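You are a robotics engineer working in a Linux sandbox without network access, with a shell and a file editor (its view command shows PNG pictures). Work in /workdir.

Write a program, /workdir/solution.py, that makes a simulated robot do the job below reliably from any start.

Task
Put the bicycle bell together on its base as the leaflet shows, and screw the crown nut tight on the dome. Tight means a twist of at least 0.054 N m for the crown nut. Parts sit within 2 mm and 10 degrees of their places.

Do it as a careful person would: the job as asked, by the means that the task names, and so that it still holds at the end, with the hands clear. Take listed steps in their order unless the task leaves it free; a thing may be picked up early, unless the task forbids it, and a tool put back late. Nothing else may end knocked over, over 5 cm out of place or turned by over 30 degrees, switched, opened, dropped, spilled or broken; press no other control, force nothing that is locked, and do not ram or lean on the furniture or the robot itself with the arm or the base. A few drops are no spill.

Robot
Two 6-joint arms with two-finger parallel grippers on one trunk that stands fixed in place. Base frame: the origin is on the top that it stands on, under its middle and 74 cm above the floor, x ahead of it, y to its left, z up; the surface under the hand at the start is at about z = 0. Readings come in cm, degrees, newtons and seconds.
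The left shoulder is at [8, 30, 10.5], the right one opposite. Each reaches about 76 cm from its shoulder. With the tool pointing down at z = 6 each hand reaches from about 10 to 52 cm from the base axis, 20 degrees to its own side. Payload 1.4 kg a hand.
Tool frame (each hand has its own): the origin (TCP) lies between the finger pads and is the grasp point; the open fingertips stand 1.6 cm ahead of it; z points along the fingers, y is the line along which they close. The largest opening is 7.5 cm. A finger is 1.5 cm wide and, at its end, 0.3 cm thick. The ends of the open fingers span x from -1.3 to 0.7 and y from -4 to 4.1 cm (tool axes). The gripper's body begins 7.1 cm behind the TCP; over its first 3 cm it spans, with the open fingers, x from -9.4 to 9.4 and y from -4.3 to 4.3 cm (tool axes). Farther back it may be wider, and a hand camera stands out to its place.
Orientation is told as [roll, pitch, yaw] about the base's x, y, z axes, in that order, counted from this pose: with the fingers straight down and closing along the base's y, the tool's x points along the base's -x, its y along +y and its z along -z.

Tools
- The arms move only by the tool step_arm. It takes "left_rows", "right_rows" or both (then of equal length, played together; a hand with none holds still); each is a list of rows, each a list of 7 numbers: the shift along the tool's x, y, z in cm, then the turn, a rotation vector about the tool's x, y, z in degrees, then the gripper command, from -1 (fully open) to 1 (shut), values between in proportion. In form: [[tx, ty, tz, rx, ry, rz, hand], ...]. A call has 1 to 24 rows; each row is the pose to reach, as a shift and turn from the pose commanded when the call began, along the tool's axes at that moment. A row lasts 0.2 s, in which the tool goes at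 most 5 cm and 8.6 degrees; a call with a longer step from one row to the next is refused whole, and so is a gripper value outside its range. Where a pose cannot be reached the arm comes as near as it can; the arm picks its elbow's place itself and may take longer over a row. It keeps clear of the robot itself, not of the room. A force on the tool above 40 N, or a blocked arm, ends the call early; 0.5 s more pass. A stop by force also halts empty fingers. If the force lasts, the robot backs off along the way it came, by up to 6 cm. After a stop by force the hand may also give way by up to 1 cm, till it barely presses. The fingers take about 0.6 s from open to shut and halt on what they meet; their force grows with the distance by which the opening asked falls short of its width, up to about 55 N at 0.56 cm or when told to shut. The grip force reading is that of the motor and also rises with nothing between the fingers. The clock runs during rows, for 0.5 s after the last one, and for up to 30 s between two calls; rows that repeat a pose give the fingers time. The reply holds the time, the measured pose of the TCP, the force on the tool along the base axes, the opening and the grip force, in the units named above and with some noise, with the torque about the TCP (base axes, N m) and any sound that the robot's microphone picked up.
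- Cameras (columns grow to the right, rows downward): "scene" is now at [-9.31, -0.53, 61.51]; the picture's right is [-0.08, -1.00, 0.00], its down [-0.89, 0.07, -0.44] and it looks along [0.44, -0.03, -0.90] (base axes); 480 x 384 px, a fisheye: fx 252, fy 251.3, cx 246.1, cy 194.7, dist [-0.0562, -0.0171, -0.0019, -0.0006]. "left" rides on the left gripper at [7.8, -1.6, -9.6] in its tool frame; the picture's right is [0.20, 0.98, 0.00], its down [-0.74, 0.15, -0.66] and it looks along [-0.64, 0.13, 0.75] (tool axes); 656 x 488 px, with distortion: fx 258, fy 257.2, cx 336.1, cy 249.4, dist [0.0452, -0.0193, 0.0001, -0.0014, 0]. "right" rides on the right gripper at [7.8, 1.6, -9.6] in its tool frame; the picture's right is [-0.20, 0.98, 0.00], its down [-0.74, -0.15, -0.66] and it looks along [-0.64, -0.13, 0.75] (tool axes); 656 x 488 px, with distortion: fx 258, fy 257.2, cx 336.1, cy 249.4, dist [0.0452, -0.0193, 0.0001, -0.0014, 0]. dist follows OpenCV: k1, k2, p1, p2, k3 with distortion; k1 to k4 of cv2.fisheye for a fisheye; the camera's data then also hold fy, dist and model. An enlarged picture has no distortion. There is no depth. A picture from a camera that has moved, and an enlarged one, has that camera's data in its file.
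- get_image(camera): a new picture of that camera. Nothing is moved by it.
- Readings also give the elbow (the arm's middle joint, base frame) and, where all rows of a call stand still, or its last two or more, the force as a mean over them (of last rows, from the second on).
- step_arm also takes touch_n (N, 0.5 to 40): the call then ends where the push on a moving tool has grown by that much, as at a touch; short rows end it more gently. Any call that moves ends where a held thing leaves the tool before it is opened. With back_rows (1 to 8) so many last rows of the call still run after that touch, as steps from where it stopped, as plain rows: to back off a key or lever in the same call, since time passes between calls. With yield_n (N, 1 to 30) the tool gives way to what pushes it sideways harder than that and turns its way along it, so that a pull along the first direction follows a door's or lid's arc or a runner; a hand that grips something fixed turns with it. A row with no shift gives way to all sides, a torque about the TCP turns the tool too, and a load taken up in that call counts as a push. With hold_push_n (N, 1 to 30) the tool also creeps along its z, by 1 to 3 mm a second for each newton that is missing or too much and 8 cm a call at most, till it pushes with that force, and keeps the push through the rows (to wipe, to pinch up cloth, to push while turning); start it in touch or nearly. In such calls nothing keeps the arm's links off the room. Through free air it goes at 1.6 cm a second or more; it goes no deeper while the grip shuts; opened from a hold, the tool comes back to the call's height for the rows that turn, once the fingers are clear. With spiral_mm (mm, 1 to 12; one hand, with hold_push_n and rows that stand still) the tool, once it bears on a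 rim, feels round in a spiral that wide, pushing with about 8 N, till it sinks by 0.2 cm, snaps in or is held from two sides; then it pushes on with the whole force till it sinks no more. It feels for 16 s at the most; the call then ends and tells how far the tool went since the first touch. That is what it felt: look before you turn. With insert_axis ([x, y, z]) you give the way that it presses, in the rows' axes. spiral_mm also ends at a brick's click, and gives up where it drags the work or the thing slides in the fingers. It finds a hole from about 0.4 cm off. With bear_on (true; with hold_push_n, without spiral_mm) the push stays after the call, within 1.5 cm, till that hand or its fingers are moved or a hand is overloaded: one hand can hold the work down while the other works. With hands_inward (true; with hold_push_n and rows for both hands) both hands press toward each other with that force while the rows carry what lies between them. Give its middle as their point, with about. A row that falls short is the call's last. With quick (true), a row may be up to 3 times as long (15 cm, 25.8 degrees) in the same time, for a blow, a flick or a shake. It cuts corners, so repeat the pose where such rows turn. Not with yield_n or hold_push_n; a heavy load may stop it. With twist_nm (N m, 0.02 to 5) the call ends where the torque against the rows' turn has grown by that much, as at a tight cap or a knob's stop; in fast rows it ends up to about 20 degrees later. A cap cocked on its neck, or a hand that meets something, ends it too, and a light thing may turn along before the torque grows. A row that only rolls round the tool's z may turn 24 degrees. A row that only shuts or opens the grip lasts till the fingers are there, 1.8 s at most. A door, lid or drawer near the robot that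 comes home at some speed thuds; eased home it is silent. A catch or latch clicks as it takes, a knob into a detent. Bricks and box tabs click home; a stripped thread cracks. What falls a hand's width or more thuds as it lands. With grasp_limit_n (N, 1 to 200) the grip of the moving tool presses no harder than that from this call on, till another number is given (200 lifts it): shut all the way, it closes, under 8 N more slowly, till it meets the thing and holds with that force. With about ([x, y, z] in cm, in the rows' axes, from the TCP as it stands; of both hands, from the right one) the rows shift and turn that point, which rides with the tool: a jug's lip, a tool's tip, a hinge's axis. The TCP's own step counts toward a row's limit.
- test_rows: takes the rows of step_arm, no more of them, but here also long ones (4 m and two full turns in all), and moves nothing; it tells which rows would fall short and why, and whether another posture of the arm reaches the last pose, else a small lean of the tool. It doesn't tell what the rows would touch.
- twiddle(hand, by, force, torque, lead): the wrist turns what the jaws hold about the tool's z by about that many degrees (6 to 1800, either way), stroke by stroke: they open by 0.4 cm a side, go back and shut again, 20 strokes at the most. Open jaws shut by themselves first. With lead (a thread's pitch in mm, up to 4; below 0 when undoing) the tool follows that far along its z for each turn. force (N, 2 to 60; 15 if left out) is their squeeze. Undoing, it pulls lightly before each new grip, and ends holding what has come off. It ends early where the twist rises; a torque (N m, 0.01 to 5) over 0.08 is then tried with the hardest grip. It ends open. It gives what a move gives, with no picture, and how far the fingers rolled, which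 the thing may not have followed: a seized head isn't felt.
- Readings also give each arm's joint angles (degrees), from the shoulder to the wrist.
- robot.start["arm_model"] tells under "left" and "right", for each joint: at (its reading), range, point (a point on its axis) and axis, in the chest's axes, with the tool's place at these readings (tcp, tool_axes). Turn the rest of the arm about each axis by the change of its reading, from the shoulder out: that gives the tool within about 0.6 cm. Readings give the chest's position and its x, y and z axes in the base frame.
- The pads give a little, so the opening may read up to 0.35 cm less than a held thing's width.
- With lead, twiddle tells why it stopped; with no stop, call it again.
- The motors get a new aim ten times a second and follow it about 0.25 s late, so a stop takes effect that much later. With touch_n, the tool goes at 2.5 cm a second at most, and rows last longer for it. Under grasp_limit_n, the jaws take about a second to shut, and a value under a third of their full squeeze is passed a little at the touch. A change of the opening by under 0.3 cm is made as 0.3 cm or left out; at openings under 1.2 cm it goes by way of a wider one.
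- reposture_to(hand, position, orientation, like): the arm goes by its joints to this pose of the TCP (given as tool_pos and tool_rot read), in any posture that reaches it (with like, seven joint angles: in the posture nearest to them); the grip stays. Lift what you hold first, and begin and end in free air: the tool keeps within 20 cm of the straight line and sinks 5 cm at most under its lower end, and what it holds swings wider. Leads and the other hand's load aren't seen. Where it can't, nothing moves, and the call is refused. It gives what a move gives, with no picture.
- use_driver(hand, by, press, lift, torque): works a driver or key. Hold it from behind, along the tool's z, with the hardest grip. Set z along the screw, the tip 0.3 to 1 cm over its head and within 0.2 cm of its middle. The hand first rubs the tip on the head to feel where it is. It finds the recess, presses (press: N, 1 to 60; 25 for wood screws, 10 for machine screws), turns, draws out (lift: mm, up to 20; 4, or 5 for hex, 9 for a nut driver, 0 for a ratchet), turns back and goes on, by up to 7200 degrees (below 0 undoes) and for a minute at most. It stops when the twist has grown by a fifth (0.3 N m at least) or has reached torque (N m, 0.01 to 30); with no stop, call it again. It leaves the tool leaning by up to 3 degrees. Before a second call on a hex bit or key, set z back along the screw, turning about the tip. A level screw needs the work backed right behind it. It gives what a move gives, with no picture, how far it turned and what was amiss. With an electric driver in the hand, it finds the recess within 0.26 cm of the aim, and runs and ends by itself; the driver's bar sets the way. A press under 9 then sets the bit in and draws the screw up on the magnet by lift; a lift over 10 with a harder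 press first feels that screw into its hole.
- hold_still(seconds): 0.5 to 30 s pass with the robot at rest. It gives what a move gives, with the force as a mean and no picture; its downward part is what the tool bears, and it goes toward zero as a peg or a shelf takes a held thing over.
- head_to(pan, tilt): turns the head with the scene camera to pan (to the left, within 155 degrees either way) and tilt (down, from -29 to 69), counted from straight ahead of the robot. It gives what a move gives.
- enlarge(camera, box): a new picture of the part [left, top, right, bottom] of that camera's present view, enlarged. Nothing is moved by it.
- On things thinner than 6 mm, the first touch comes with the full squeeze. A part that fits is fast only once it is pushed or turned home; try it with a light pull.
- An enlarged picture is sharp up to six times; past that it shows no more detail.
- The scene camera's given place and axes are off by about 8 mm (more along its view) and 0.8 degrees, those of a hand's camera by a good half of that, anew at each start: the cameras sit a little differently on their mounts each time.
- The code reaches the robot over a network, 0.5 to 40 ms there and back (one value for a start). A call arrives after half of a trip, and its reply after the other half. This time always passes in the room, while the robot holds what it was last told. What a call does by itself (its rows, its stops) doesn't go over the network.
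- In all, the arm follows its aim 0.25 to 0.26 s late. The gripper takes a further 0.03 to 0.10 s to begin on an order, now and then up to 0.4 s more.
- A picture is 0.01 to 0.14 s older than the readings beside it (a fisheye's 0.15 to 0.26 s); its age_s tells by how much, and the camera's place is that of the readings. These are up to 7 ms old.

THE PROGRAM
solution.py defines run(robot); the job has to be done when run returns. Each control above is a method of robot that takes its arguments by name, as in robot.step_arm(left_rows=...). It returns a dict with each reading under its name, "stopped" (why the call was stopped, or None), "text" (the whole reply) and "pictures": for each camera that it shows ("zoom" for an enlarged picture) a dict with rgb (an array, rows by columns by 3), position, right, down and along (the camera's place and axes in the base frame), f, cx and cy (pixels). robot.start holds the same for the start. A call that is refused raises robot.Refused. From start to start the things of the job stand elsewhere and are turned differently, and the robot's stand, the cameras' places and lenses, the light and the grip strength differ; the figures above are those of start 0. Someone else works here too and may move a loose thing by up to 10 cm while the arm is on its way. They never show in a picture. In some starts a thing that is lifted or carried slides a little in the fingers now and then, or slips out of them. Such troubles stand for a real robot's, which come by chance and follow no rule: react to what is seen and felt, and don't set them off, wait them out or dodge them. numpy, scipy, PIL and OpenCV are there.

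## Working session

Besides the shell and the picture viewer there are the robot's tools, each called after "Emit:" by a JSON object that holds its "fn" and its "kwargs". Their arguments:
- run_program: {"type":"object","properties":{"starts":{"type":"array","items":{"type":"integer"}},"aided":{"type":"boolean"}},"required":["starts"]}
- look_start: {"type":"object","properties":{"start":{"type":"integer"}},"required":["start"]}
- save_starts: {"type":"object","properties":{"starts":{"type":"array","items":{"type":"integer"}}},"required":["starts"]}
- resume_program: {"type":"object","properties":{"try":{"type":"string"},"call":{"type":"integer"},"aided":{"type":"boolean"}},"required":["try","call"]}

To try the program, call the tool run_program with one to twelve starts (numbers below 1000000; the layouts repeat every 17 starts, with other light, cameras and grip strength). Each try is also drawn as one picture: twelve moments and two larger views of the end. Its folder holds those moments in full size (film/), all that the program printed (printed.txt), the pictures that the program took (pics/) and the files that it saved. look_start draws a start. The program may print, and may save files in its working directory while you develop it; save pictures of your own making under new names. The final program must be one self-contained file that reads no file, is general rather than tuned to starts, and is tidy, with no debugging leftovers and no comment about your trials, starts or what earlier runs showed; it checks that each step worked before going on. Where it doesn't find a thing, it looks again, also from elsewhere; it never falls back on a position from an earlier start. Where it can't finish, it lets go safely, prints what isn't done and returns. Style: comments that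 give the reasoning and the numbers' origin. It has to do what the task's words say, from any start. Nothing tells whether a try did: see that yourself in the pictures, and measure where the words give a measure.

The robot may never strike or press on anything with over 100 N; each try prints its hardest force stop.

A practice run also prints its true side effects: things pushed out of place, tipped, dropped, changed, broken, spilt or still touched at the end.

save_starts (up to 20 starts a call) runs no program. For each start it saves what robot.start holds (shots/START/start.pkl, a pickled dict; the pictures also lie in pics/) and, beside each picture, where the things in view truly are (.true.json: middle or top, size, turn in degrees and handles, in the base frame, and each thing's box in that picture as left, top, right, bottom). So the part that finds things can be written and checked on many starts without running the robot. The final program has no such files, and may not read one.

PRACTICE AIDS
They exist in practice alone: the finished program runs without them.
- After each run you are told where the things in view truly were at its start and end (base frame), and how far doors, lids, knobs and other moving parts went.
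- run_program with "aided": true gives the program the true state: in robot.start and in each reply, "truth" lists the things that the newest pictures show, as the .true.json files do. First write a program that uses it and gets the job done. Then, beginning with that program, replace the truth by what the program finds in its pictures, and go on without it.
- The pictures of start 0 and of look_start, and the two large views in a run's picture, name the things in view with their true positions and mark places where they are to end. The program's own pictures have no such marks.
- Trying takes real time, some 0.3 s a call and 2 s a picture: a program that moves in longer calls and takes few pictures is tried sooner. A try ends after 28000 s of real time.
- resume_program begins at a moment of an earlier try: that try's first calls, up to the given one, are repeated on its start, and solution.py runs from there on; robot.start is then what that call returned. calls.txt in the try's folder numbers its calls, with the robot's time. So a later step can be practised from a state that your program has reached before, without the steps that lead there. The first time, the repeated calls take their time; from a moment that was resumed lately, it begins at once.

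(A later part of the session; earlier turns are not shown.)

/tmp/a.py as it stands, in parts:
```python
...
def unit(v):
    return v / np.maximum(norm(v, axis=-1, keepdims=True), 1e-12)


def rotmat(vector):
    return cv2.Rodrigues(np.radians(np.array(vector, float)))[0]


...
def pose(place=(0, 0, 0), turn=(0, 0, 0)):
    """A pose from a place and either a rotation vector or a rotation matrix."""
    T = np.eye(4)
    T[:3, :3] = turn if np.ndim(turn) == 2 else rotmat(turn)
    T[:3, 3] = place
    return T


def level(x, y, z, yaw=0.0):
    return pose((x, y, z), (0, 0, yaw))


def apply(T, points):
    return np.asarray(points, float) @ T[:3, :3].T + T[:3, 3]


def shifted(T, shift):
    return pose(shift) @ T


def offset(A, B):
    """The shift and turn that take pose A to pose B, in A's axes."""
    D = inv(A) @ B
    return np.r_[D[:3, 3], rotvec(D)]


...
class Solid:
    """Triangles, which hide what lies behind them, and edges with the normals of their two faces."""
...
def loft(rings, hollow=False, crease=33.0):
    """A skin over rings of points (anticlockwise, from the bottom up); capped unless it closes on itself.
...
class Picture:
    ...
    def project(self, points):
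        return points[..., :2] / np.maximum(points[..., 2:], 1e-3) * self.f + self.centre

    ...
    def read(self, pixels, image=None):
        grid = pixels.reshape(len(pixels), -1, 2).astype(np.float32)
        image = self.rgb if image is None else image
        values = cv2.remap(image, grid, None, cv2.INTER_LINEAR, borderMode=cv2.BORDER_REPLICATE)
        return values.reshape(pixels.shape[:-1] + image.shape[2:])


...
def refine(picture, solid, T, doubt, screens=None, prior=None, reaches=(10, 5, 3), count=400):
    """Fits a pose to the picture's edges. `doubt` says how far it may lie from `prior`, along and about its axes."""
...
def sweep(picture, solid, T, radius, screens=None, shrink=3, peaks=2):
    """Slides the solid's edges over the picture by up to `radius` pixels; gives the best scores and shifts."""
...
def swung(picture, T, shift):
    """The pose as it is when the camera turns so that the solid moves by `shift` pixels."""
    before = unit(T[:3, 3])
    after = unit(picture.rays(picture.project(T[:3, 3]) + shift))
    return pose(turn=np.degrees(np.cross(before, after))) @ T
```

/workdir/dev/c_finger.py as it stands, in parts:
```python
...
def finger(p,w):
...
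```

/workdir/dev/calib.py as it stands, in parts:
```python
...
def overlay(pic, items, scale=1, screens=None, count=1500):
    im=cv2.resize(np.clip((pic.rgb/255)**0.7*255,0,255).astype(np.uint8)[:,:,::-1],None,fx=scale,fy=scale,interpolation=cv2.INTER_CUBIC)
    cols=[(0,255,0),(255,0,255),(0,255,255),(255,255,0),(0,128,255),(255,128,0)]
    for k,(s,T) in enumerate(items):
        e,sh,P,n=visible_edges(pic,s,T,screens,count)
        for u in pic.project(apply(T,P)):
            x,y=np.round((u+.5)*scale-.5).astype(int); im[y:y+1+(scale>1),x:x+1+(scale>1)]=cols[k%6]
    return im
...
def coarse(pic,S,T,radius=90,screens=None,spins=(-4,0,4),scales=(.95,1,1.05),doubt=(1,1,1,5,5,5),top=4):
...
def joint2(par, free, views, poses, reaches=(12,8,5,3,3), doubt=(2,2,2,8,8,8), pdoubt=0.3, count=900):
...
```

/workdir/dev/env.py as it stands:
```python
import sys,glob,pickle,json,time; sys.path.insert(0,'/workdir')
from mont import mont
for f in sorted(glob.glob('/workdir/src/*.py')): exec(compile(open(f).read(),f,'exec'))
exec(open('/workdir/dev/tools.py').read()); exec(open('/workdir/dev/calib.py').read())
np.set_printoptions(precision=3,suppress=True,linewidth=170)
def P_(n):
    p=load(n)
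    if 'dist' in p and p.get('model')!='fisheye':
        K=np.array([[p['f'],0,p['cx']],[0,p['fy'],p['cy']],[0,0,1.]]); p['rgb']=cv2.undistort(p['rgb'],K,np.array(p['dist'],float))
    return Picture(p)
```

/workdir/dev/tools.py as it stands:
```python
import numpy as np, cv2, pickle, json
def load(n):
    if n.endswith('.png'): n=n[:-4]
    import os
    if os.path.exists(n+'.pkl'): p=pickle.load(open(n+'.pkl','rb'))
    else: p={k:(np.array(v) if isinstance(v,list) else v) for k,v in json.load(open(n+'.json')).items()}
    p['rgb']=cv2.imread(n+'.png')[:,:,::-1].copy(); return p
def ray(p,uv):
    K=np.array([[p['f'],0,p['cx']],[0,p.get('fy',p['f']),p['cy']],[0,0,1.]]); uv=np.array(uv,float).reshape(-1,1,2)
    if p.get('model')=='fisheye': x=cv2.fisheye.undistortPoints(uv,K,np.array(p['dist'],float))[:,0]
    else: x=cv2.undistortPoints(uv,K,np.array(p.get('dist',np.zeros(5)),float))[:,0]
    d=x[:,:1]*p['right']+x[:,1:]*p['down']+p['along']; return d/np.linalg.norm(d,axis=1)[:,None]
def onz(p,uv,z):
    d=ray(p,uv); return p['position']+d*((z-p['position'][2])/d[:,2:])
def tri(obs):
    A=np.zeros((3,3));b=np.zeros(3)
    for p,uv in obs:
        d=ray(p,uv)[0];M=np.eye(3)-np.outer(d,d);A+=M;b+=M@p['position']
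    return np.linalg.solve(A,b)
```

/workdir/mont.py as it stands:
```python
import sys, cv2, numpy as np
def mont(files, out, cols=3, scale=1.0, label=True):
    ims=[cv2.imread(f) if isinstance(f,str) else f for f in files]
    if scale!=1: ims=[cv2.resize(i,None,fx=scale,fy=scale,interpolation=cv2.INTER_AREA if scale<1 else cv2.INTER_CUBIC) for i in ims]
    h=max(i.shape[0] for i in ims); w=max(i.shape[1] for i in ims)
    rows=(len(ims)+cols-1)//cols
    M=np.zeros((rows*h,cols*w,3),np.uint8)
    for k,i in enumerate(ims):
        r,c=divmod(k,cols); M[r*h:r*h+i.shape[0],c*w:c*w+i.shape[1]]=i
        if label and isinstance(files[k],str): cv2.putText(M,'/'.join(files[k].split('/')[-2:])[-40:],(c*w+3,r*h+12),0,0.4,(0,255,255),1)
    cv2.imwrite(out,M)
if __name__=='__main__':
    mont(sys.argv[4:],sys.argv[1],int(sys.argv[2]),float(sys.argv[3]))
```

View /workdir/pics/m.png

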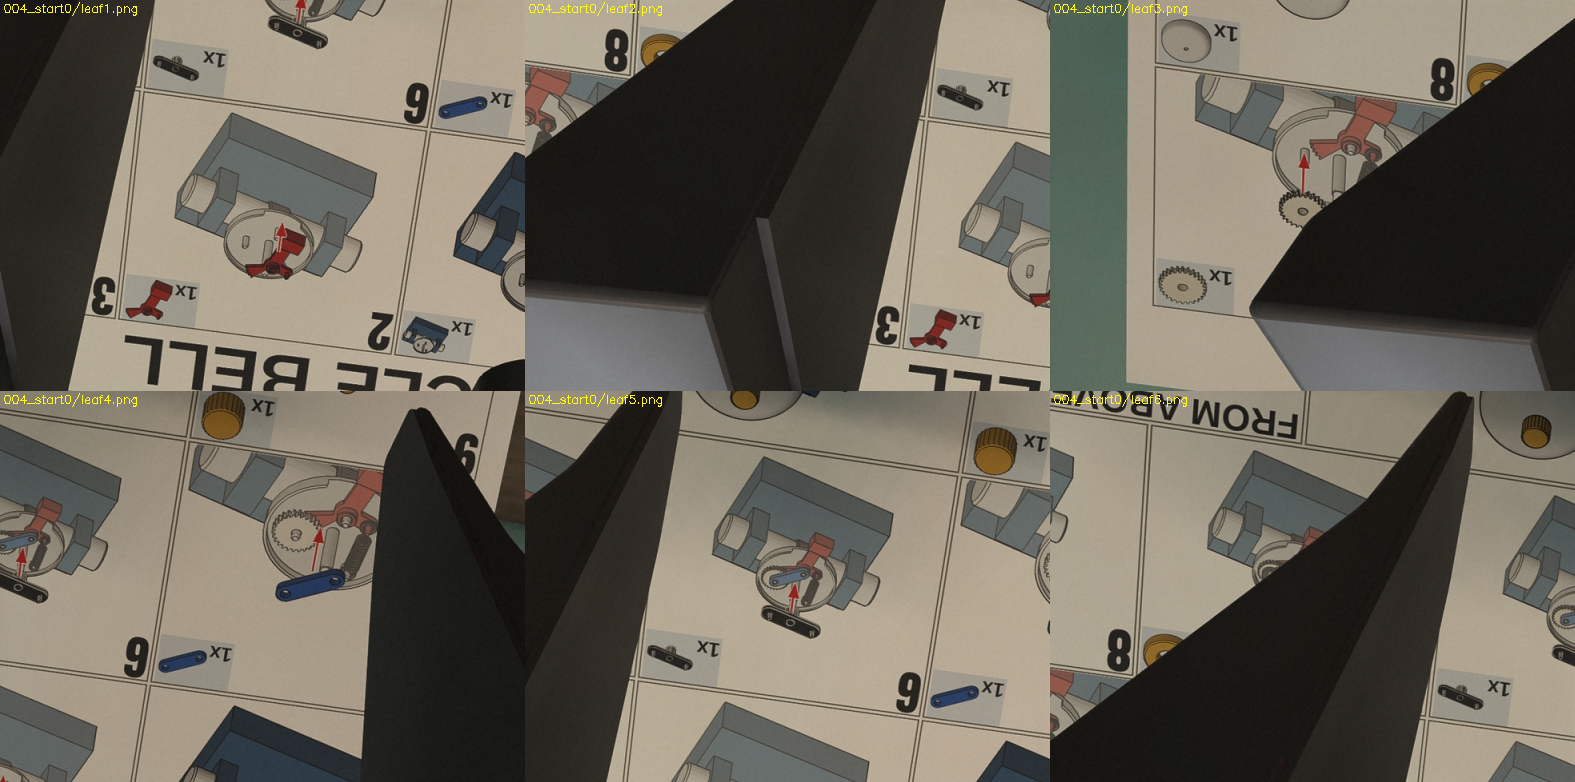

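```bash
cd /workdir && cat > dev/a7.py <<'EOF'
exec(open('/workdir/dev/env.py').read())
import sys
out={}
for st in (0,1,3,4,9,11):
    d=f'runs/007_start{st}/'; log,B,model,chest=pickle.load(open(d+'log.pkl','rb')); W=level(B[0],B[1],7.2); rec=[]
    for e in log:
        pic=P_(d+f"{e['side']}{e['n']}"); T=inv(pic.camera)@W
        f=coarse(pic,BASE,T,130,spins=(-6,-3,0,3,6),scales=(.93,1,1.07),doubt=(2,2,2,8,8,8))
        f=refine(pic,BASE,f.T,(2,2,2,8,8,8),reaches=(5,3,3),count=600)
        rec.append(dict(e,T=f.T,support=f.support,cam=pic.camera,spread=f.spread))
    print(st,np.round([r['support'] for r in rec],2),flush=True)
    out[st]=(rec,W,model,chest)
pickle.dump(out,open('dev/a7.pkl','wb'))
EOF
time python3 dev/a7.py; python3 - <<'EOF'
import pickle
log,B,model,chest=pickle.load(open('/workdir/runs/007_start0/log.pkl','rb'))
print(model['right']); print(log[0])
EOF
```

```text
0 [0.8  0.82 0.82 0.78 0.81 0.82 0.8  0.8  0.8  0.77 0.81 0.77 0.77 0.78 0.8  0.82 0.79 0.81 0.79 0.81 0.81 0.77 0.8  0.84 0.82 0.8  0.81 0.75]
1 [0.8  0.83 0.82 0.78 0.83 0.8  0.83 0.8  0.78 0.85 0.83 0.79 0.82 0.81 0.81 0.84 0.81 0.81 0.82 0.83 0.82 0.84 0.8  0.82 0.84 0.78 0.82 0.8 ]
3 [0.8  0.82 0.86 0.83 0.8  0.8  0.78 0.83 0.81 0.82 0.85 0.82 0.79 0.84 0.83 0.82 0.85 0.84 0.81 0.38 0.86 0.83 0.8  0.84 0.85 0.81 0.82 0.85]
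4 [0.72 0.76 0.75 0.73 0.73 0.76 0.73 0.82 0.78 0.73 0.82 0.74 0.76 0.62 0.83 0.82 0.79 0.84 0.81 0.74 0.79 0.78 0.79 0.84 0.81 0.81 0.83 0.8 ]
9 [0.77 0.78 0.78 0.79 0.55 0.79 0.74 0.8  0.79 0.81 0.82 0.46 0.78 0.81 0.53 0.78 0.8  0.83 0.82 0.8  0.79 0.78 0.78 0.8  0.81 0.78 0.82 0.82]
11 [0.8  0.81 0.78 0.81 0.8  0.78 0.82 0.82 0.78 0.8  0.77 0.8  0.81 0.82 0.79 0.83 0.77 0.8  0.75 0.74 0.78 0.8  0.79 0.77 0.82 0.78 0.8  0.8 ]
{'at': [0.23, 24.88, 0.0, 72.81, 82.16, 89.83, 0.38], 'range': [[-148.0, 173.0], [-88.0, 118.0], [0.0, 0.0], [2.0, 175.0], [-88.0, 88.0], [2.0, 178.0], [-118.0, 118.0]], 'point': [[6.0, -30.0, -4.09], [8.0, -29.99, 0.0], [8.0, -29.99, 0.0], [19.11, -29.94, 23.95], [44.19, -29.84, 26.62], [48.16, -29.83, 19.23], [44.22, -29.84, 15.69]], 'axis': [[0.0, 0.0, 1.0], [-0.004, 1.0, 0.0], [0.0, 0.0, 0.0], [-0.004, 1.0, 0.0], [-0.004, 1.0, 0.0], [-1.0, -0.004, -0.0026], [0.0025, 0.003, -1.0]], 'slides': [False, False, False, False, False, False, False], 'tcp': [39.85, -29.78, 2.58], 'tool_axes': [[-1.0, 0.0027, -0.0025], [0.0027, 1.0, 0.003], [0.0025, 0.003, -1.0]]}
{'side': 'right', 'n': 0, 'p': array([21.58, -1.76, 16.54]), 'R': array([[-0.32358025, -0.94569354, -0.03097662],
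       [-0.88902943,  0.29265861,  0.35210454],
       [-0.32391742,  0.1414732 , -0.93544794]]), 'q': [56.4, 5.6, 0.0, 89.5, 68.6, 77.2, -13.2]}
real	0m47.595s
user	0m47.508s
sys	0m0.088s
```

```bash
cd /workdir && cat > dev/a7b.py <<'EOF'
exec(open('/workdir/dev/env.py').read())
from scipy.optimize import least_squares
out=pickle.load(open('dev/a7.pkl','rb'))
class K:
    def __init__(s,m,chest):
        i=[0,1,3,4,5,6]; s.at=np.array(m['at'])[i]; s.pt=np.array(m['point'])[i]+chest; s.ax=unit(np.array(m['axis'])[i])
        s.T=pose(np.array(m['tcp'])+chest,Rotation.from_matrix(np.array(m['tool_axes']).T).as_matrix())
    def fk(s,q):
        T=np.eye(4); A=[];P=[];L=[]
        for a,p,d in zip(s.ax,s.pt,q-s.at):
            A.append(T[:3,:3]@a);P.append(apply(T,p)); R=rotmat(a*d); T=T@pose(p-R@p,R); L.append(T)
        return T@s.T,np.array(A),np.array(P)
def torque(T,A,P):
    ms=[(0.5*(P[1]+P[2]),1.2,2),(0.5*(P[2]+P[3]),1.0,3),(P[4],0.4,4),(apply(T,(0,0,-10)),0.9,6)]
    t=np.zeros(6)
    for c,m,k in ms: t[:k]+=(np.cross(c-P[:k],[0,0,-9.81*m])*A[:k]).sum(1)/100
    return t
def rpy(r): return Rotation.from_euler('xyz',r,degrees=True).as_matrix()@FINGERS_DOWN
for st,(rec,W,model,chest) in out.items():
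  for side in('right','left'):
    k=K(model[side],np.array(chest)); R=[r for r in rec if r['side']==side and r['support']>.65]
    D=[]
    for r in R:
        q=np.array(r['q'])[[0,1,3,4,5,6]]; Tr=pose(r['p'],r['R']); T,A,P=k.fk(q); D.append((q,Tr,T,A,P,torque(T,A,P),inv(Tr)@r['cam'],r['T']))
    def res(x,reg=True):
        o=[]
        for q,Tr,T,A,P,t,mount,Tb in D:
            T2=k.fk(q+x[:6]+x[6:12]*t)[0]
            cam=pose(x[18:21],x[21:24])@T2@inv(T)@Tr@mount@pose(x[12:15],x[15:18])
            e=offset(W,cam@Tb); o.append(e)
        o=np.array(o)
        if not reg: return o
        return np.r_[(o/[.07,.07,.07,.3,.3,.3]).ravel(),x/SD]
    SD=np.r_[[2.5]*6,[.3]*6,[.4]*3,[.5]*3,[.3]*3,[.3]*3]
    s=least_squares(res,np.zeros(24)); o=res(s.x,False)
    print(st,side,'raw',res(np.zeros(24),False).std(0).round(2),'rms',o.std(0).round(2)); print('   off',s.x[:6].round(1),'sag',s.x[6:12].round(2),'cam',s.x[12:18].round(2),'w',s.x[18:].round(2))
print(D[0][5], D[0][6])
EOF
time python3 dev/a7b.py
```

```text
0 right raw [0.55 0.5  0.19 0.36 0.39 0.11] rms [0.04 0.04 0.03 0.09 0.09 0.11]
   off [-0.2 -0.  -1.   0.5 -0.1 -2. ] sag [ 0.    0.03  0.2   0.19  0.06 -0.  ] cam [-0.25 -0.14 -0.89  0.05 -0.02 -0.04] w [ 0.06  0.07 -0.   -0.41 -0.29  0.04]
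0 left raw [0.2  0.29 0.4  0.51 0.14 0.32] rms [0.06 0.04 0.03 0.13 0.11 0.14]
   off [-0.7  0.  -0.2  0.  -2.2  1.1] sag [-0.    0.05  0.17  0.07  0.23 -0.03] cam [-0.22  0.16 -0.3   0.32 -0.    0.03] w [ 0.23  0.38 -0.12  0.52 -0.44 -0.07]
1 right raw [0.47 0.23 0.26 0.6  0.62 0.33] rms [0.03 0.03 0.03 0.11 0.14 0.12]
   off [ 0.  -0.2 -0.5 -2.4 -1.7  1.8] sag [-0.    0.04  0.1   0.01  0.18 -0.05] cam [ 0.08  0.71 -0.51  0.34 -0.18 -0.09] w [-0.81 -0.3  -0.19 -0.47 -0.37 -0.45]
1 left raw [0.18 0.22 0.22 0.46 0.3  0.16] rms [0.04 0.03 0.03 0.13 0.15 0.13]
   off [-0.9  0.1 -1.2  2.2 -0.7  0.8] sag [0.   0.06 0.33 0.18 0.12 0.03] cam [-0.    0.06  0.24  0.38 -0.07 -0.12] w [ 0.66  0.25 -0.05  0.52 -0.21 -0.31]
3 right raw [0.29 0.39 0.47 0.91 0.41 0.23] rms [0.04 0.04 0.03 0.12 0.11 0.11]
   off [-0.9 -0.5 -0.3  2.2 -1.7 -1.6] sag [0.   0.05 0.3  0.06 0.15 0.01] cam [ 0.31  0.24  0.03  0.23  0.04 -0.19] w [ 0.9  -0.43 -0.02 -0.4  -0.27  0.41]
3 left raw [0.32 0.2  0.21 0.31 0.65 0.18] rms [0.05 0.04 0.04 0.15 0.1  0.15]
   off [-0.6  0.  -0.3  1.8  0.8  0.1] sag [0.   0.06 0.21 0.16 0.01 0.03] cam [-0.38 -0.22  0.73  0.57  0.14  0.28] w [ 0.77  0.17 -0.07  0.52 -0.52 -0.37]
4 right raw [0.91 0.73 0.66 1.68 1.11 0.16] rms [0.05 0.09 0.04 0.14 0.1  0.11]
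   off [-1.2  0.5  0.1  5.2  0.8 -4.7] sag [ 0.    0.    0.24  0.34 -0.16  0.  ] cam [ 0.43 -0.32 -0.01  0.22  0.44 -0.07] w [ 1.93  0.29 -0.13 -0.65 -0.6   1.02]
4 left raw [0.44 0.56 0.24 0.37 0.77 0.14] rms [0.04 0.05 0.03 0.13 0.1  0.13]
   off [-0.6  0.2 -0.7  2.3  1.2  2.8] sag [ 0.    0.03  0.25  0.23  0.2  -0.01] cam [-0.53  0.35 -0.96  0.04  0.02  0.11] w [ 0.77  0.09 -0.03  0.56 -0.3  -0.39]
9 right raw [0.47 0.56 0.34 0.34 0.88 0.27] rms [0.02 0.04 0.03 0.15 0.14 0.13]
   off [ 0.1 -0.2  0.1  2.4  2.2 -0.8] sag [ 0.    0.04  0.11  0.01  0.07 -0.07] cam [-0.1   0.11  0.82  0.06 -0.28 -0.22] w [ 0.9   0.05 -0.19 -0.41 -0.27  0.48]
9 left raw [0.25 0.14 0.29 0.17 0.41 0.2 ] rms [0.05 0.04 0.03 0.14 0.2  0.16]
   off [ 0.2 -0.3 -0.4 -2.6 -1.1 -0.4] sag [-0.    0.09  0.2   0.01  0.17  0.  ] cam [ 0.21 -0.   -0.25  0.14  0.06 -0.03] w [-0.55  0.08 -0.2   0.43 -0.54  0.3 ]
11 right raw [0.14 0.38 0.2  0.39 0.25 0.09] rms [0.06 0.06 0.02 0.12 0.1  0.15]
   off [ 0.4 -0.7 -0.9 -1.2  0.7  0.5] sag [0.   0.07 0.17 0.01 0.21 0.05] cam [ 0.06 -0.2  -0.6  -0.22 -0.14 -0.16] w [-0.41  0.05 -0.06 -0.31 -0.18 -0.21]
11 left raw [0.26 0.3  0.28 0.36 0.51 0.13] rms [0.05 0.04 0.02 0.12 0.17 0.14]
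   off [ 0.6 -0.  -0.3 -2.7 -0.  -0.6] sag [ 0.    0.05  0.06  0.05  0.22 -0.03] cam [-0.03  0.34 -0.1   0.28  0.13  0.16] w [-0.89 -0.04 -0.03  0.28 -0.22  0.46]
[ 0.     7.267  4.503  0.102 -0.346  0.089] [[ 0.204 -0.739 -0.642  7.895]
 [ 0.979  0.154  0.134 -1.557]
 [-0.    -0.656  0.755 -9.668]
 [ 0.     0.     0.     1.   ]]
real	0m6.235s
user	0m6.029s
sys	0m0.135s
```

```bash
cd /workdir && cat > dev/a7c.py <<'EOF'
exec(open('/workdir/dev/a7b.py').read().split('for st,(rec')[0])
def fit(SD,show=False):
  allo=[];X=[]
  for st,(rec,W,model,chest) in out.items():
   for side in('right','left'):
    k=K(model[side],np.array(chest)); R=[r for r in rec if r['side']==side and r['support']>.65]
    D=[]
    for r in R:
        q=np.array(r['q'])[[0,1,3,4,5,6]]; Tr=pose(r['p'],r['R']); T,A,P=k.fk(q); D.append((q,Tr,T,A,P,torque(T,A,P),inv(Tr)@r['cam'],r['T']))
    def res(x,reg=True):
        o=[]
        for q,Tr,T,A,P,t,mount,Tb in D:
            T2=k.fk(q+x[:6]+x[6:12]*t+x[24:30]*(q-k.at)/100)[0]
            c=k.pt[0]
            cam=pose(x[18:21]+c,x[21:24])@pose(-c)@T2@inv(T)@Tr@mount@pose(x[12:15],x[15:18])
            e=offset(W,cam@Tb); o.append(e)
        o=np.array(o)
        if not reg: return o
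        return np.r_[(o/[.05,.05,.03,.15,.15,.15]).ravel(),x/SD]
    s=least_squares(res,np.zeros(len(SD))); o=res(s.x,False); allo.append(o); X.append(s.x)
    if show: print(st,side[0],'off',s.x[:6].round(1),'sag',s.x[7:11].round(2),'cam',s.x[12:18].round(1),'w',s.x[18:24].round(2))
  print(np.concatenate(allo).std(0)); X=np.array(X); print('mean',X.mean(0).round(2)); print('sd',X.std(0).round(2))
fit(np.r_[[3]*6,[.3]*6,[.5]*3,[.6]*3,[1.5]*3,[1]*3,[1e-3]*6],True)
fit(np.r_[[3]*6,[.3]*6,[.5]*3,[3]*3,[1.5]*3,[1]*3,[1e-3]*6])
fit(np.r_[[3]*6,[.3]*6,[.5]*3,[.6]*3,[1.5]*3,[1]*3,[1]*6])
EOF
time python3 dev/a7c.py
```

```text
0 r off [-0.2 -0.1 -1.1  0.7 -0.2 -2. ] sag [0.03 0.16 0.24 0.22] cam [-0.3 -0.1 -0.9  0.1 -0.  -0. ] w [ 0.06  0.12  0.13 -0.57 -0.3  -0.02]
0 l off [-0.5 -0.1 -1.1  0.4 -2.3  1.2] sag [ 0.05  0.25 -0.01  0.34] cam [-0.2  0.2 -0.3  0.4  0.   0. ] w [ 0.3   0.42  0.05  0.81 -0.51  0.05]
1 r off [-0.5 -0.3 -1.3 -2.  -1.8  1.7] sag [ 0.04  0.17 -0.1   0.22] cam [ 0.1  0.7 -0.5  0.4 -0.2 -0.1] w [-1.15 -0.33 -0.08 -0.8  -0.24 -0.06]
1 l off [-0.4 -0.7 -2.8  2.7 -0.8  0.9] sag [0.07 0.57 0.   0.12] cam [-0.   0.1  0.3  0.4 -0.  -0.1] w [ 0.91  0.25  0.04  1.15 -0.03  0.05]
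3 r off [-0.4 -0.8 -0.9  2.6 -1.9 -1.6] sag [ 0.07  0.35 -0.03  0.4 ] cam [ 0.3  0.2  0.   0.3 -0.  -0.2] w [ 1.2  -0.39  0.06 -0.63 -0.36 -0.04]
3 l off [ 0.   0.1 -0.3  2.2  0.4  0.3] sag [0.04 0.11 0.1  0.22] cam [-0.3 -0.3  0.8  0.6  0.2  0.3] w [ 1.17  0.2   0.09  0.74 -0.92 -0.  ]
4 r off [ 0.   0.1  0.5  6.   0.5 -4.6] sag [0.03 0.06 0.44 0.15] cam [ 0.4 -0.3 -0.1  0.3  0.3 -0.1] w [ 2.72  0.46 -0.23 -0.76 -1.04  0.  ]
4 l off [-0.  -0.2 -1.5  3.   1.1  3. ] sag [0.05 0.32 0.1  0.31] cam [-0.5  0.4 -1.   0.1  0.1  0.1] w [ 1.14  0.01 -0.09  0.8  -0.31  0.  ]
9 r off [ 0.4 -0.3 -1.4  3.5  2.1 -0.9] sag [ 0.05  0.19 -0.02  0.27] cam [-0.1  0.1  0.8  0.2 -0.3 -0.2] w [ 1.17  0.16 -0.43 -0.57 -0.31  0.05]
9 l off [-0.3 -0.3 -1.8 -2.3 -1.3 -0.6] sag [ 0.07  0.35 -0.04  0.07] cam [ 0.2 -0.  -0.2  0.3 -0.  -0.1] w [-0.96  0.2   0.06  1.07 -0.48  0.03]
11 r off [ 0.  -0.9 -1.5 -1.   0.7  0.4] sag [ 0.05  0.24 -0.06  0.2 ] cam [ 0.1 -0.2 -0.6 -0.2 -0.1 -0.1] w [-0.66  0.05  0.08 -0.66  0.09  0.  ]
11 l off [-0.1  0.1 -1.  -2.7 -0.  -0.8] sag [0.03 0.15 0.15 0.29] cam [-0.   0.2  0.   0.4  0.1  0.1] w [-1.37  0.01  0.28  0.45 -0.1   0.01]
[0.048 0.042 0.023 0.107 0.102 0.125]
mean [-0.15 -0.28 -1.19  1.09 -0.29 -0.24 -0.    0.05  0.24  0.07  0.23 -0.06 -0.03  0.1  -0.14  0.27  0.01 -0.04  0.38  0.1  -0.    0.09 -0.38  0.01 -0.   -0.    0.   -0.
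 -0.    0.  ]
sd [0.27 0.33 0.77 2.6  1.29 1.9  0.   0.01 0.13 0.15 0.09 0.09 0.26 0.28 0.56 0.21 0.15 0.14 1.18 0.25 0.18 0.77 0.32 0.03 0.   0.   0.   0.   0.   0.  ]
[0.048 0.042 0.023 0.106 0.102 0.125]
mean [-0.16 -0.28 -1.19  1.09 -0.3   0.02 -0.    0.05  0.24  0.07  0.24 -0.06 -0.08  0.1  -0.14  0.27  0.17 -0.22  0.38  0.1  -0.    0.08 -0.38  0.01 -0.   -0.    0.   -0.
 -0.    0.  ]
sd [0.27 0.33 0.77 2.6  1.29 1.52 0.   0.01 0.13 0.15 0.09 0.09 0.18 0.28 0.56 0.22 0.54 0.6  1.18 0.25 0.18 0.77 0.32 0.03 0.   0.   0.   0.   0.   0.  ]
[0.045 0.039 0.023 0.084 0.083 0.112]
mean [-0.06 -0.18 -1.33  1.57 -0.28 -0.21 -0.    0.08  0.16  0.    0.12  0.03 -0.03  0.01 -0.05  0.15  0.03 -0.03  0.42  0.05 -0.07 -0.01 -0.53  0.01 -0.13 -0.24  0.29 -0.35
 -0.86  0.1 ]
sd [0.3  0.38 0.84 2.4  1.29 1.9  0.   0.04 0.12 0.16 0.06 0.07 0.26 0.28 0.56 0.21 0.15 0.12 1.16 0.26 0.19 0.58 0.31 0.03 0.18 0.17 0.29 0.31 0.24 0.1 ]
real	0m25.865s
user	0m25.421s
sys	0m0.062s
```

```bash
cd /workdir && python3 - <<'EOF'
exec(open('/workdir/dev/env.py').read())
par,poses=pickle.load(open('dev/finger.pkl','rb')); print({k:round(v,2) for k,v in par.items()})
ims=[]
for st,side,g in ((4,'right','0.5'),(4,'right','-0.3'),(1,'left','0.5'),(1,'left','-1')):
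    pic=P_(f'runs/007_start{st}/own_{side}_{g}'); ims.append(np.clip((pic.rgb/255)**0.5*255,0,255).astype(np.uint8)[:,:,::-1].copy())
for k in (0,1):
    pic=P_(f'runs/005_start0/other{k}'); ims.append(np.clip((pic.rgb/255)**0.5*255,0,255).astype(np.uint8)[:,:,::-1].copy())
mont(ims,'pics/m.png',3,.85)
EOF
```

```text
{'z0': 1.6, 'xf0': np.float64(0.84), 'xb0': np.float64(-0.38), 'yi0': 0.02, 'yf0': np.float64(0.25), 'yb0': np.float64(0.23), 'z1': 1.45, 'xf1': 0.7, 'xb1': np.float64(-0.76), 'yi1': np.float64(-0.01), 'yf1': np.float64(0.36), 'yb1': np.float64(0.35), 'z2': np.float64(-0.94), 'xf2': np.float64(0.62), 'xb2': np.float64(-3.08), 'yi2': np.float64(0.09), 'yf2': np.float64(0.77), 'yb2': np.float64(0.84), 'z3': -4.5, 'xf3': np.float64(0.47), 'xb3': np.float64(-6.56), 'yi3': np.float64(0.32), 'yf3': np.float64(2.26), 'yb3': np.float64(2.62)}
```

View /workdir/pics/m.png

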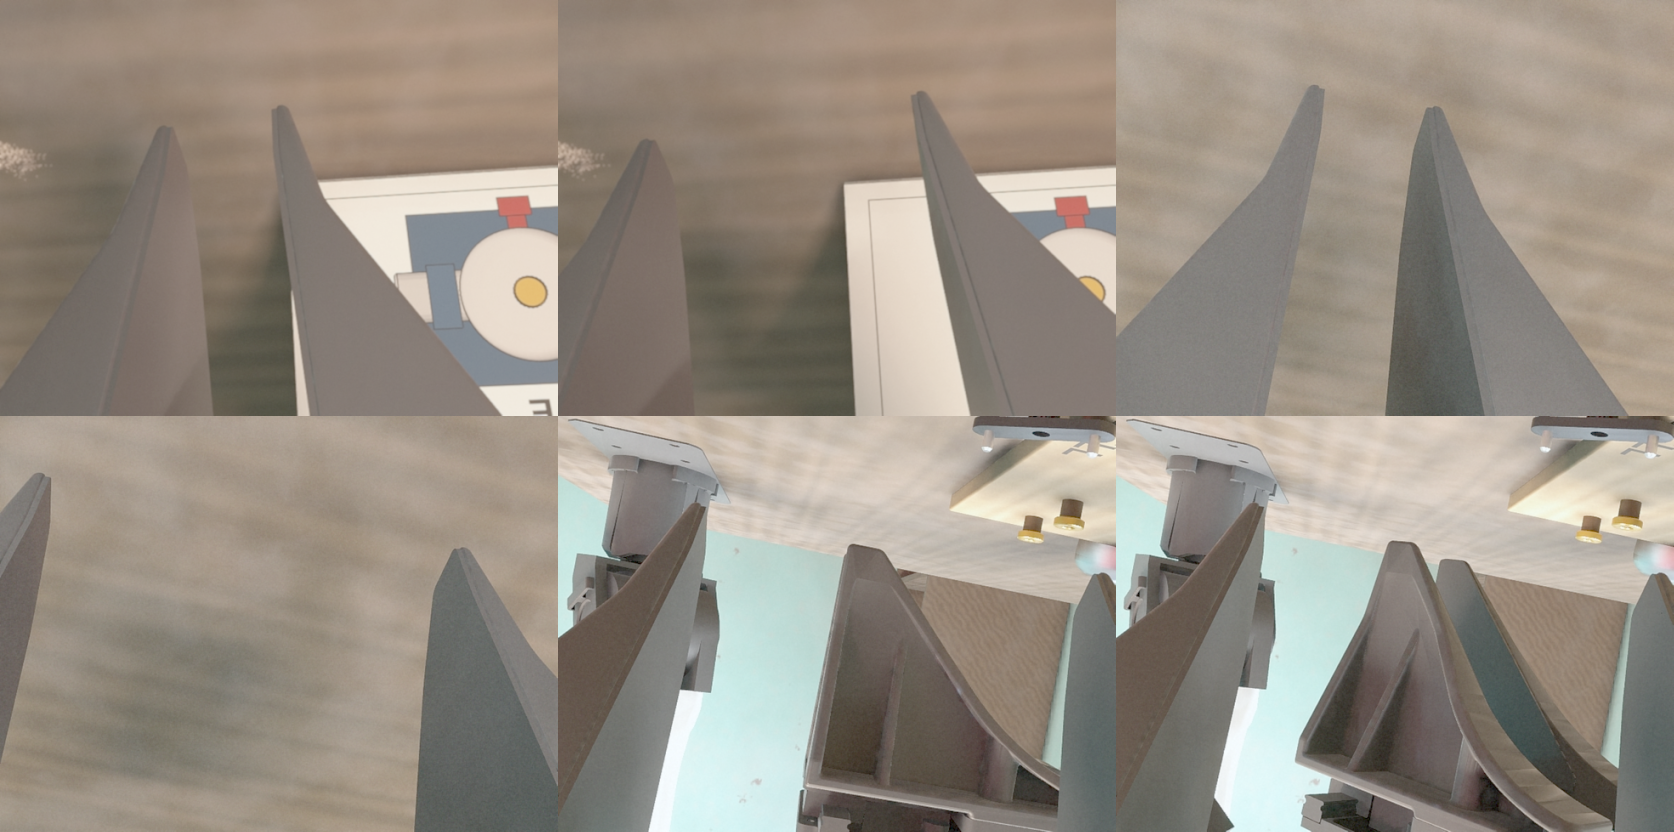

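```bash
cd /workdir && cat > dev/c_finger2.py <<'EOF'
exec(open('/workdir/dev/env.py').read())
def finger(p,w):
    s=None
    for k in (1,-1):
        rings=[]
        for i in (3,2,1,0):
            z,xf,xb,yi,yf=(p[f'{n}{i}'] for n in ('z','xf','xb','yi','yf'))
            r=[(xf,w/2+yi,z),(xf,w/2+yf,z),(xb,w/2+yf,z),(xb,w/2+yi,z)]
            r=np.array(r)*(1,k,1); rings.append(r if k>0 else r[::-1])
        f=loft(rings,crease=100); keep=f.ends[:,:,2].max(1)>-2.9
        f=Solid(f.triangles,f.ends[keep],f.normals[keep],f.sharp[keep]); s=f if s is None else s+f
    return s
par=dict(z0=1.6,xf0=.6,xb0=-.25,yi0=0.02,yf0=.22, z1=1.45,xf1=.7,xb1=-.5,yi1=0,yf1=.3, z2=-0.95,xf2=.7,xb2=-2.6,yi2=0.08,yf2=.77, z3=-3,xf3=.7,xb3=-4.6,yi3=0.2,yf3=1.6)
d='runs/005_start0/'
views=[];poses=[];db=[]
def mk(w): return lambda p: finger(p,w)
MK={}
def M(w):
    w=round(w,2)
    if w not in MK: MK[w]=mk(w)
    return MK[w]
for st in (0,1,3,4,9,11):
  for side in ('right','left'):
    for g in ('0.5','-0.3','-1'):
        n=f'runs/007_start{st}/own_{side}_{g}'; pic=P_(n); p,R,w=pickle.load(open(n+'_tool.pkl','rb')); views.append((pic,M(w),len(poses),None,np.eye(4)))
    T=inv(pic.camera)@pose(p,R)
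    # coarse: search shift in 3d using both widths
    best=None
    pic2,m2=views[-2][:2]
    for k in (.92,.95,.975,1,1.025,1.05,1.08):
        Q=T.copy(); Q[:3,3]*=k
        for s,sh in sweep(pic2,m2(par),Q,90,shrink=2):
            if best is None or s>best[0]: best=s,swung(pic2,Q,sh)
    Q=T.copy(); tip=np.array([.7,0,1.6]); Q=shifted(T,apply(best[1],tip)-apply(T,tip))
    poses.append(Q); db.append((.4,.4,.4,.5,.5,.5)); print(st,side,round(best[0],2),offset(T,Q)[:3],w)
nown=len(poses)
old,oldposes=pickle.load(open('dev/finger.pkl','rb'))
for k in range(3):
    pic=P_(d+f'other{k}'); views.append((pic,M(2.61),len(poses),None,np.eye(4))); poses.append(oldposes[2+k]); db.append((1,1,1,2,2,2))
free=[k for k in par if k not in('z0','yi1','z3','xf1','z1')]
for it in range(2): par=joint2(par,free,views,poses,reaches=(10,6,4,3),doubt=db,pdoubt=.05,count=300)
pickle.dump((par,poses),open('dev/finger2.pkl','wb'))
mont([overlay(v[0],[(v[1](par),poses[v[2]])],count=500) for v in [views[i] for i in (0,10,18,36,37,38)]],'pics/m.png',3,.8)
EOF
time python3 dev/c_finger2.py
```

```text
0 right 0.43 [-1.002  0.071  0.534] 7.5
0 left 0.54 [-0.248  0.315  0.168] 7.5
1 right 0.46 [ 0.164 -0.029  0.466] 7.51
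1 left 0.52 [-0.06   0.014 -0.412] 7.51
3 right 0.36 [-0.073 -0.213  0.287] 7.5
3 left 0.45 [ 0.263  0.255 -0.624] 7.5
4 right 0.32 [-0.37  -0.602  0.031] 7.5
4 left 0.35 [-0.237  0.565  0.95 ] 7.5
9 right 0.31 [ 0.278  0.332 -0.956] 7.5
9 left 0.48 [-0.325 -0.257 -0.179] 7.5
11 right 0.37 [-0.656 -0.167  0.291] 7.49
11 left 0.54 [-0.13   0.027 -0.087] 7.49
xf0=0.714(0.004), xb0=-0.267(0.017), yi0=-0.000(0.001), yf0=0.254(0.003), xb1=-0.659(0.006), yf1=0.316(0.002), z2=-1.089(0.007), xf2=0.735(0.006), xb2=-2.775(0.011), yi2=0.071(0.001), yf2=0.759(0.002), xf3=0.773(0.010), xb3=-4.453(0.018), yi3=0.201(0.002), yf3=1.537(0.004)
support [0.87 0.88 0.88 0.82 0.9  0.9  0.75 0.8  0.87 0.84 0.85 0.84 0.8  0.83 0.89 0.81 0.88 0.86 0.72 0.82 0.75 0.89 0.86 0.91 0.85 0.74 0.82 0.83 0.91 0.89 0.8  0.86 0.81
 0.86 0.9  0.86 0.75 0.7  0.94]
xf0=0.716(0.004), xb0=-0.260(0.017), yi0=0.000(0.001), yf0=0.252(0.003), xb1=-0.654(0.006), yf1=0.316(0.002), z2=-1.093(0.007), xf2=0.758(0.006), xb2=-2.743(0.011), yi2=0.071(0.001), yf2=0.759(0.002), xf3=0.815(0.010), xb3=-4.380(0.017), yi3=0.199(0.002), yf3=1.534(0.004)
support [0.87 0.88 0.88 0.82 0.91 0.9  0.75 0.8  0.87 0.85 0.86 0.84 0.81 0.83 0.89 0.81 0.88 0.86 0.72 0.82 0.75 0.89 0.86 0.91 0.85 0.74 0.82 0.84 0.91 0.89 0.81 0.86 0.81
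 0.86 0.9  0.86 0.71 0.71 0.94]
real	0m4.456s
user	0m3.867s
sys	0m0.359s
```

View /workdir/pics/m.png

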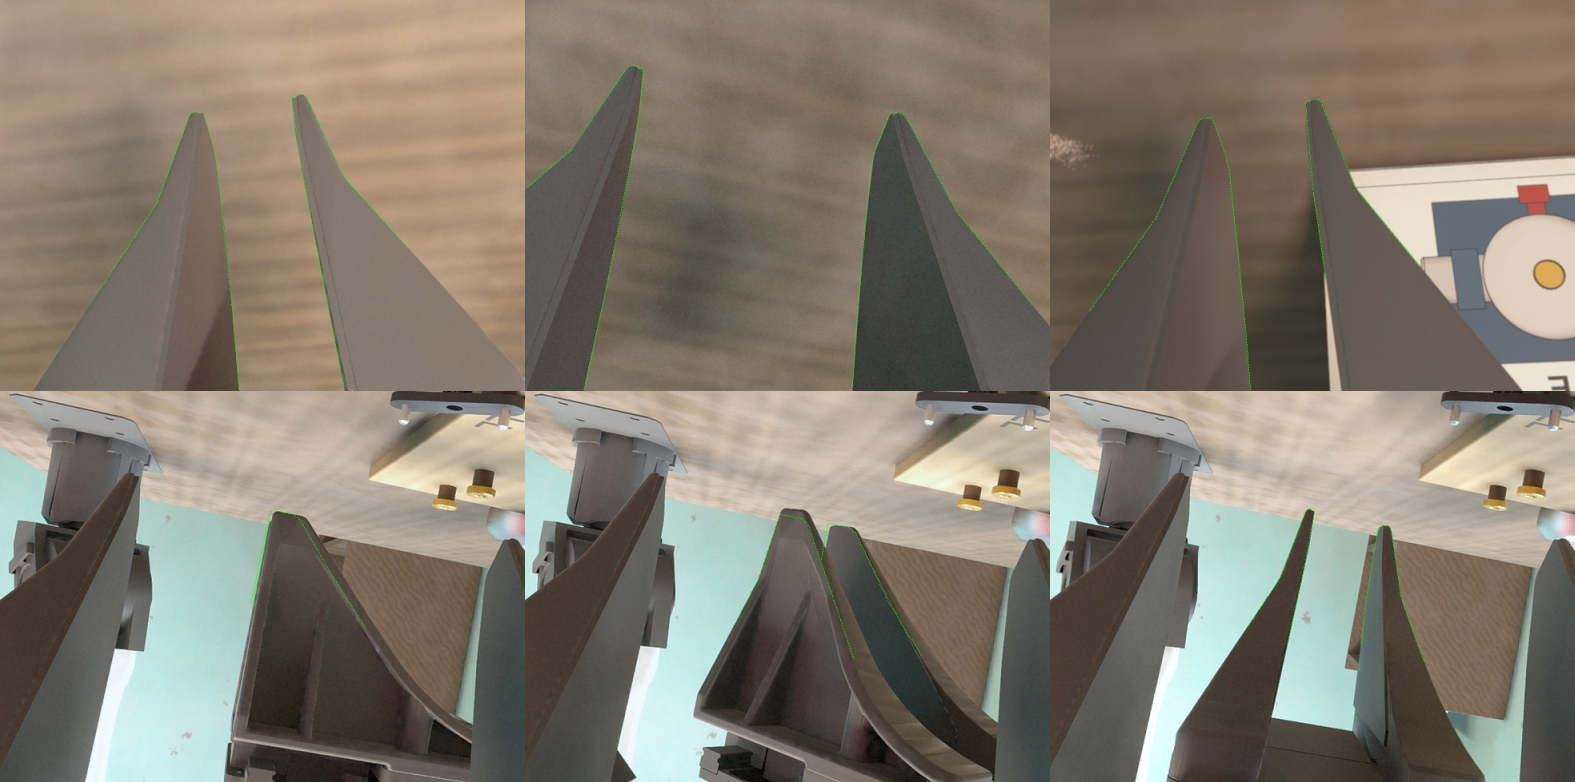

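```bash
cd /workdir && python3 - <<'EOF'
exec(open('/workdir/dev/env.py').read())
par,poses=pickle.load(open('dev/finger2.pkl','rb')); i=0; E=[]
for st in (0,1,3,4,9,11):
  for side in ('right','left'):
    n=f'runs/007_start{st}/own_{side}_-1'; pic=P_(n); p,R,w=pickle.load(open(n+'_tool.pkl','rb')); T=inv(pic.camera)@pose(p,R)
    e=offset(inv(T),inv(poses[i])); E.append(offset(T,poses[i])); print(st,side,e.round(2),E[-1].round(2)); i+=1
print(np.mean(E,0),np.std(E,0))
EOF
```

```text
0 right [-0.34 -0.57 -1.08 -1.29  0.33  0.02] [-0.95  0.08  0.64 -0.    1.31  0.2 ]
0 left [-0.16 -0.39 -0.2  -0.91 -0.41  0.05] [-0.21  0.3   0.02 -0.08  0.94 -0.31]
1 right [-0.03  0.25 -0.48 -0.79  0.37 -0.28] [ 0.02 -0.04  0.64 -0.07  0.79  0.45]
1 left [ 0.05 -0.36  0.21 -0.67 -0.27 -0.29] [-0.02  0.02 -0.3  -0.25  0.73  0.03]
3 right [ 0.1  -0.22 -0.11 -1.01  0.38 -0.08] [-0.03 -0.2   0.08  0.02  1.03  0.31]
3 left [-0.29 -0.52  0.85 -0.76  0.03  0.03] [ 0.34  0.22 -0.88  0.2   0.73 -0.01]
4 right [ 0.41 -0.7  -0.2  -1.11  0.42  0.21] [-0.36 -0.59 -0.15  0.22  1.18  0.12]
4 left [-0.45 -0.03 -1.03 -1.25 -0.26  0.04] [-0.35  0.6   0.94  0.08  1.26 -0.2 ]
9 right [-0.2  -0.5   0.85 -1.26 -0.32  0.18] [ 0.31  0.34 -0.8  -0.38  1.21 -0.35]
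9 left [ 0.42 -0.53  0.04 -1.   -0.45 -0.14] [-0.27 -0.27 -0.23 -0.22  1.07 -0.19]
11 right [-0.06 -0.63 -0.59 -1.51  0.31 -0.17] [-0.59 -0.13  0.26 -0.19  1.5   0.33]
11 left [-0.02 -0.31 -0.01 -0.85  0.03 -0.37] [-0.09  0.04 -0.07 -0.05  0.87  0.3 ]
[-0.184  0.029  0.014 -0.06   1.054  0.058] [0.345 0.301 0.53  0.172 0.236 0.26 ]
```

```bash
cd /workdir && sed -i 's/db.append((.4,.4,.4,.5,.5,.5))/db.append((.4,.4,.4,.4,.002,.4))/' dev/c_finger2.py && python3 dev/c_finger2.py | tail -4 | cut -c1-400 && python3 - <<'EOF'
exec(open('/workdir/dev/env.py').read())
ims=[]
for n in ('Rdome0','Rdome1','Rdome3'):
    pic=P_(f'runs/004_start0/{n}'); ims.append(np.clip((pic.rgb/255)**0.7*255,0,255).astype(np.uint8)[:,:,::-1].copy()); print(pic.f,pic.camera[:3,3])
# nut in base views
import glob
for n in sorted(glob.glob('runs/005_start0/Bfull*.png'))+sorted(glob.glob('runs/004_start0/Rfull*.png')):
    pic=P_(n); print(n[-12:],pic.project(apply(inv(pic.camera),(42.3,-5.4,1.4))).round(),end=';')
mont(ims,'pics/m.png',3,.85)
EOF
```

```text
 0.85 0.89 0.85 0.75 0.71 0.94]
xf0=0.708(0.004), xb0=-0.274(0.017), yi0=0.001(0.001), yf0=0.263(0.004), xb1=-0.666(0.006), yf1=0.318(0.002), z2=-1.104(0.007), xf2=0.716(0.004), xb2=-2.831(0.006), yi2=0.074(0.001), yf2=0.761(0.002), xf3=0.740(0.005), xb3=-4.511(0.012), yi3=0.201(0.002), yf3=1.530(0.004)
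support [0.86 0.87 0.86 0.82 0.91 0.9  0.75 0.79 0.86 0.84 0.83 0.83 0.8  0.83 0.88 0.79 0.86 0.85 0.72 0.82 0.74 0.88 0.85 0.89 0.84 0.73 0.8  0.83 0.91 0.88 0.78 0.83 0.76
 0.85 0.89 0.85 0.7  0.71 0.94]
[905.4 905.4] [ 26.09 -18.29  16.57]
[901. 901.] [ 24.19 -12.39  15.59]
[903.2 903.2] [ 11.44 -11.46  11.34]
0/Bfull0.png [310. 208.];0/Bfull1.png [255. 191.];0/Bfull2.png [282. 218.];0/Bfull3.png [331. 209.];0/Bfull4.png [338. 248.];0/Bfull5.png [279. 184.];0/Bfull6.png [364. 221.];0/Bfull7.png [346. 200.];0/Bfull8.png [351. 190.];0/Rfull0.png [539. 251.];0/Rfull1.png [462. 287.];0/Rfull2.png [288. 344.];0/Rfull3.png [427. 291.];0/Rfull4.png [352. 362.];0/Rfull5.png [261. 324.];0/Rfull6.png [ 11. 266.];0/Rfull7.png [562. 335.];
```

View /workdir/pics/m.png

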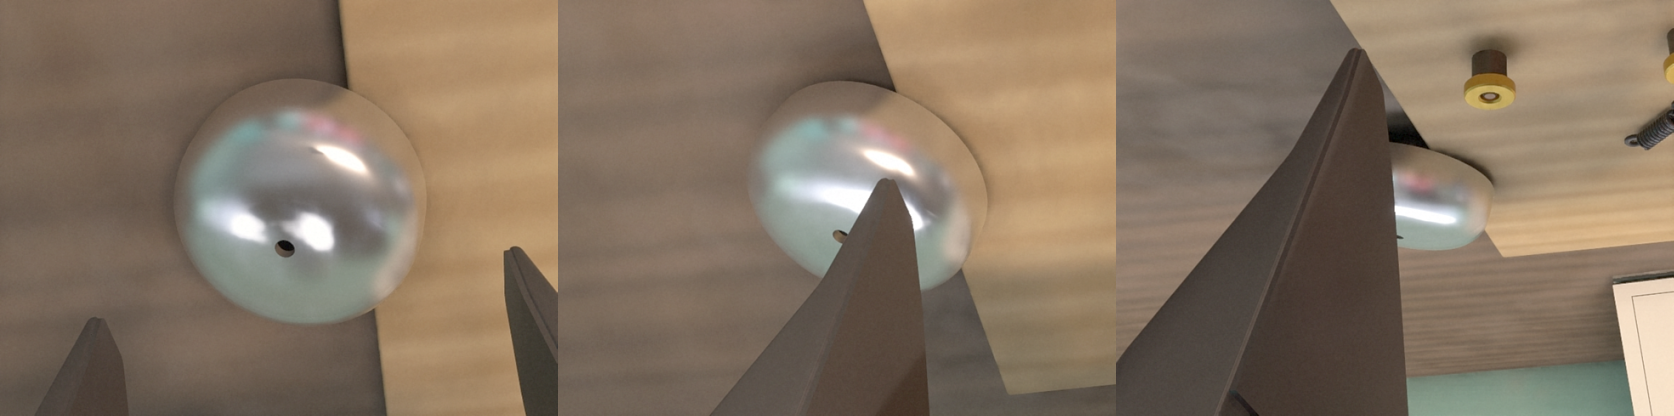

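```bash
cd /workdir && cat > dev/a7d.py <<'EOF'
exec(open('/workdir/dev/a7c.py').read().split('fit(np.r_')[0])
fit(np.r_[[.5,.5,1,3,1.5,2],[1e-4]*6,[.5]*3,[.5]*3,[1.5]*3,[1]*3,[1e-3]*6])
fit(np.r_[[.5,.5,1,3,1.5,2],[1e-4]*6,[.5]*3,[.5]*3,[1.5]*3,[1]*3,[1]*6])
EOF
python3 dev/a7d.py; ls runs/007_start0/pics | head -8; head -c 600 runs/007_start0/calls.txt; cat runs/007_start0/pics/$(ls runs/007_start0/pics | grep json | sed -n 5p)
```

```text
[0.055 0.045 0.034 0.11  0.115 0.125]
mean [-0.04  0.11 -0.22  1.11 -0.33 -0.23 -0.    0.    0.    0.    0.   -0.   -0.02  0.14 -0.17  0.2   0.03 -0.05  0.34  0.11 -0.01  0.1  -0.37  0.02 -0.    0.   -0.   -0.
 -0.    0.  ]
sd [0.06 0.22 0.3  2.7  1.29 1.9  0.   0.   0.   0.   0.   0.   0.26 0.27 0.57 0.21 0.16 0.11 1.19 0.29 0.23 0.91 0.31 0.28 0.   0.   0.   0.   0.   0.  ]
[0.045 0.041 0.029 0.088 0.091 0.112]
mean [-0.01  0.3  -0.33  1.36 -0.35 -0.22  0.    0.    0.    0.    0.    0.   -0.03  0.02 -0.05  0.09  0.04 -0.05  0.42  0.07  0.    0.04 -0.53  0.04 -0.18  0.45  0.11 -0.81
 -0.97  0.11]
sd [0.06 0.17 0.33 2.63 1.29 1.87 0.   0.   0.   0.   0.   0.   0.26 0.27 0.56 0.21 0.15 0.11 1.17 0.26 0.18 0.68 0.29 0.25 0.15 0.22 0.18 0.28 0.26 0.1 ]
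000_left.json
000_left.png
000_right.json
000_right.png
000_scene.json
000_scene.png
002_zoom.json
002_zoom.png
1 1.6 s step_arm
2 1.6 s enlarge
3 3.3 s step_arm
4 3.4 s enlarge
5 5.1 s step_arm
6 5.1 s enlarge
7 6.3 s step_arm
8 9.8 s step_arm
9 9.9 s enlarge
10 13.0 s step_arm
11 13.0 s enlarge
12 15.0 s step_arm
13 15.0 s enlarge
14 18.8 s step_arm
15 18.8 s enlarge
16 20.4 s step_arm
17 20.4 s enlarge
18 25.8 s step_arm
19 27.1 s step_arm
20 27.1 s enlarge
21 31.7 s step_arm
22 31.7 s enlarge
23 34.9 s step_arm
24 34.9 s enlarge
25 36.5 s step_arm
26 36.5 s enlarge
27 41.0 s step_arm
28 41.1 s enlarge
29 45.2 s step_arm
30 45.2 s enlarge
31 50.6 s step_arm
32 52.5 s step_arm
33 52.5 s enlarge
34 57.{"position": [32.08, -28.23, 22.6], "right": [0.2042, 0.9789, 0.0038], "down": [0.7367, -0.1562, 0.6579], "along": [0.6447, -0.1316, -0.7531], "f": 841.1, "cx": 299.0, "cy": 226.1, "age_s": 0.03}
```

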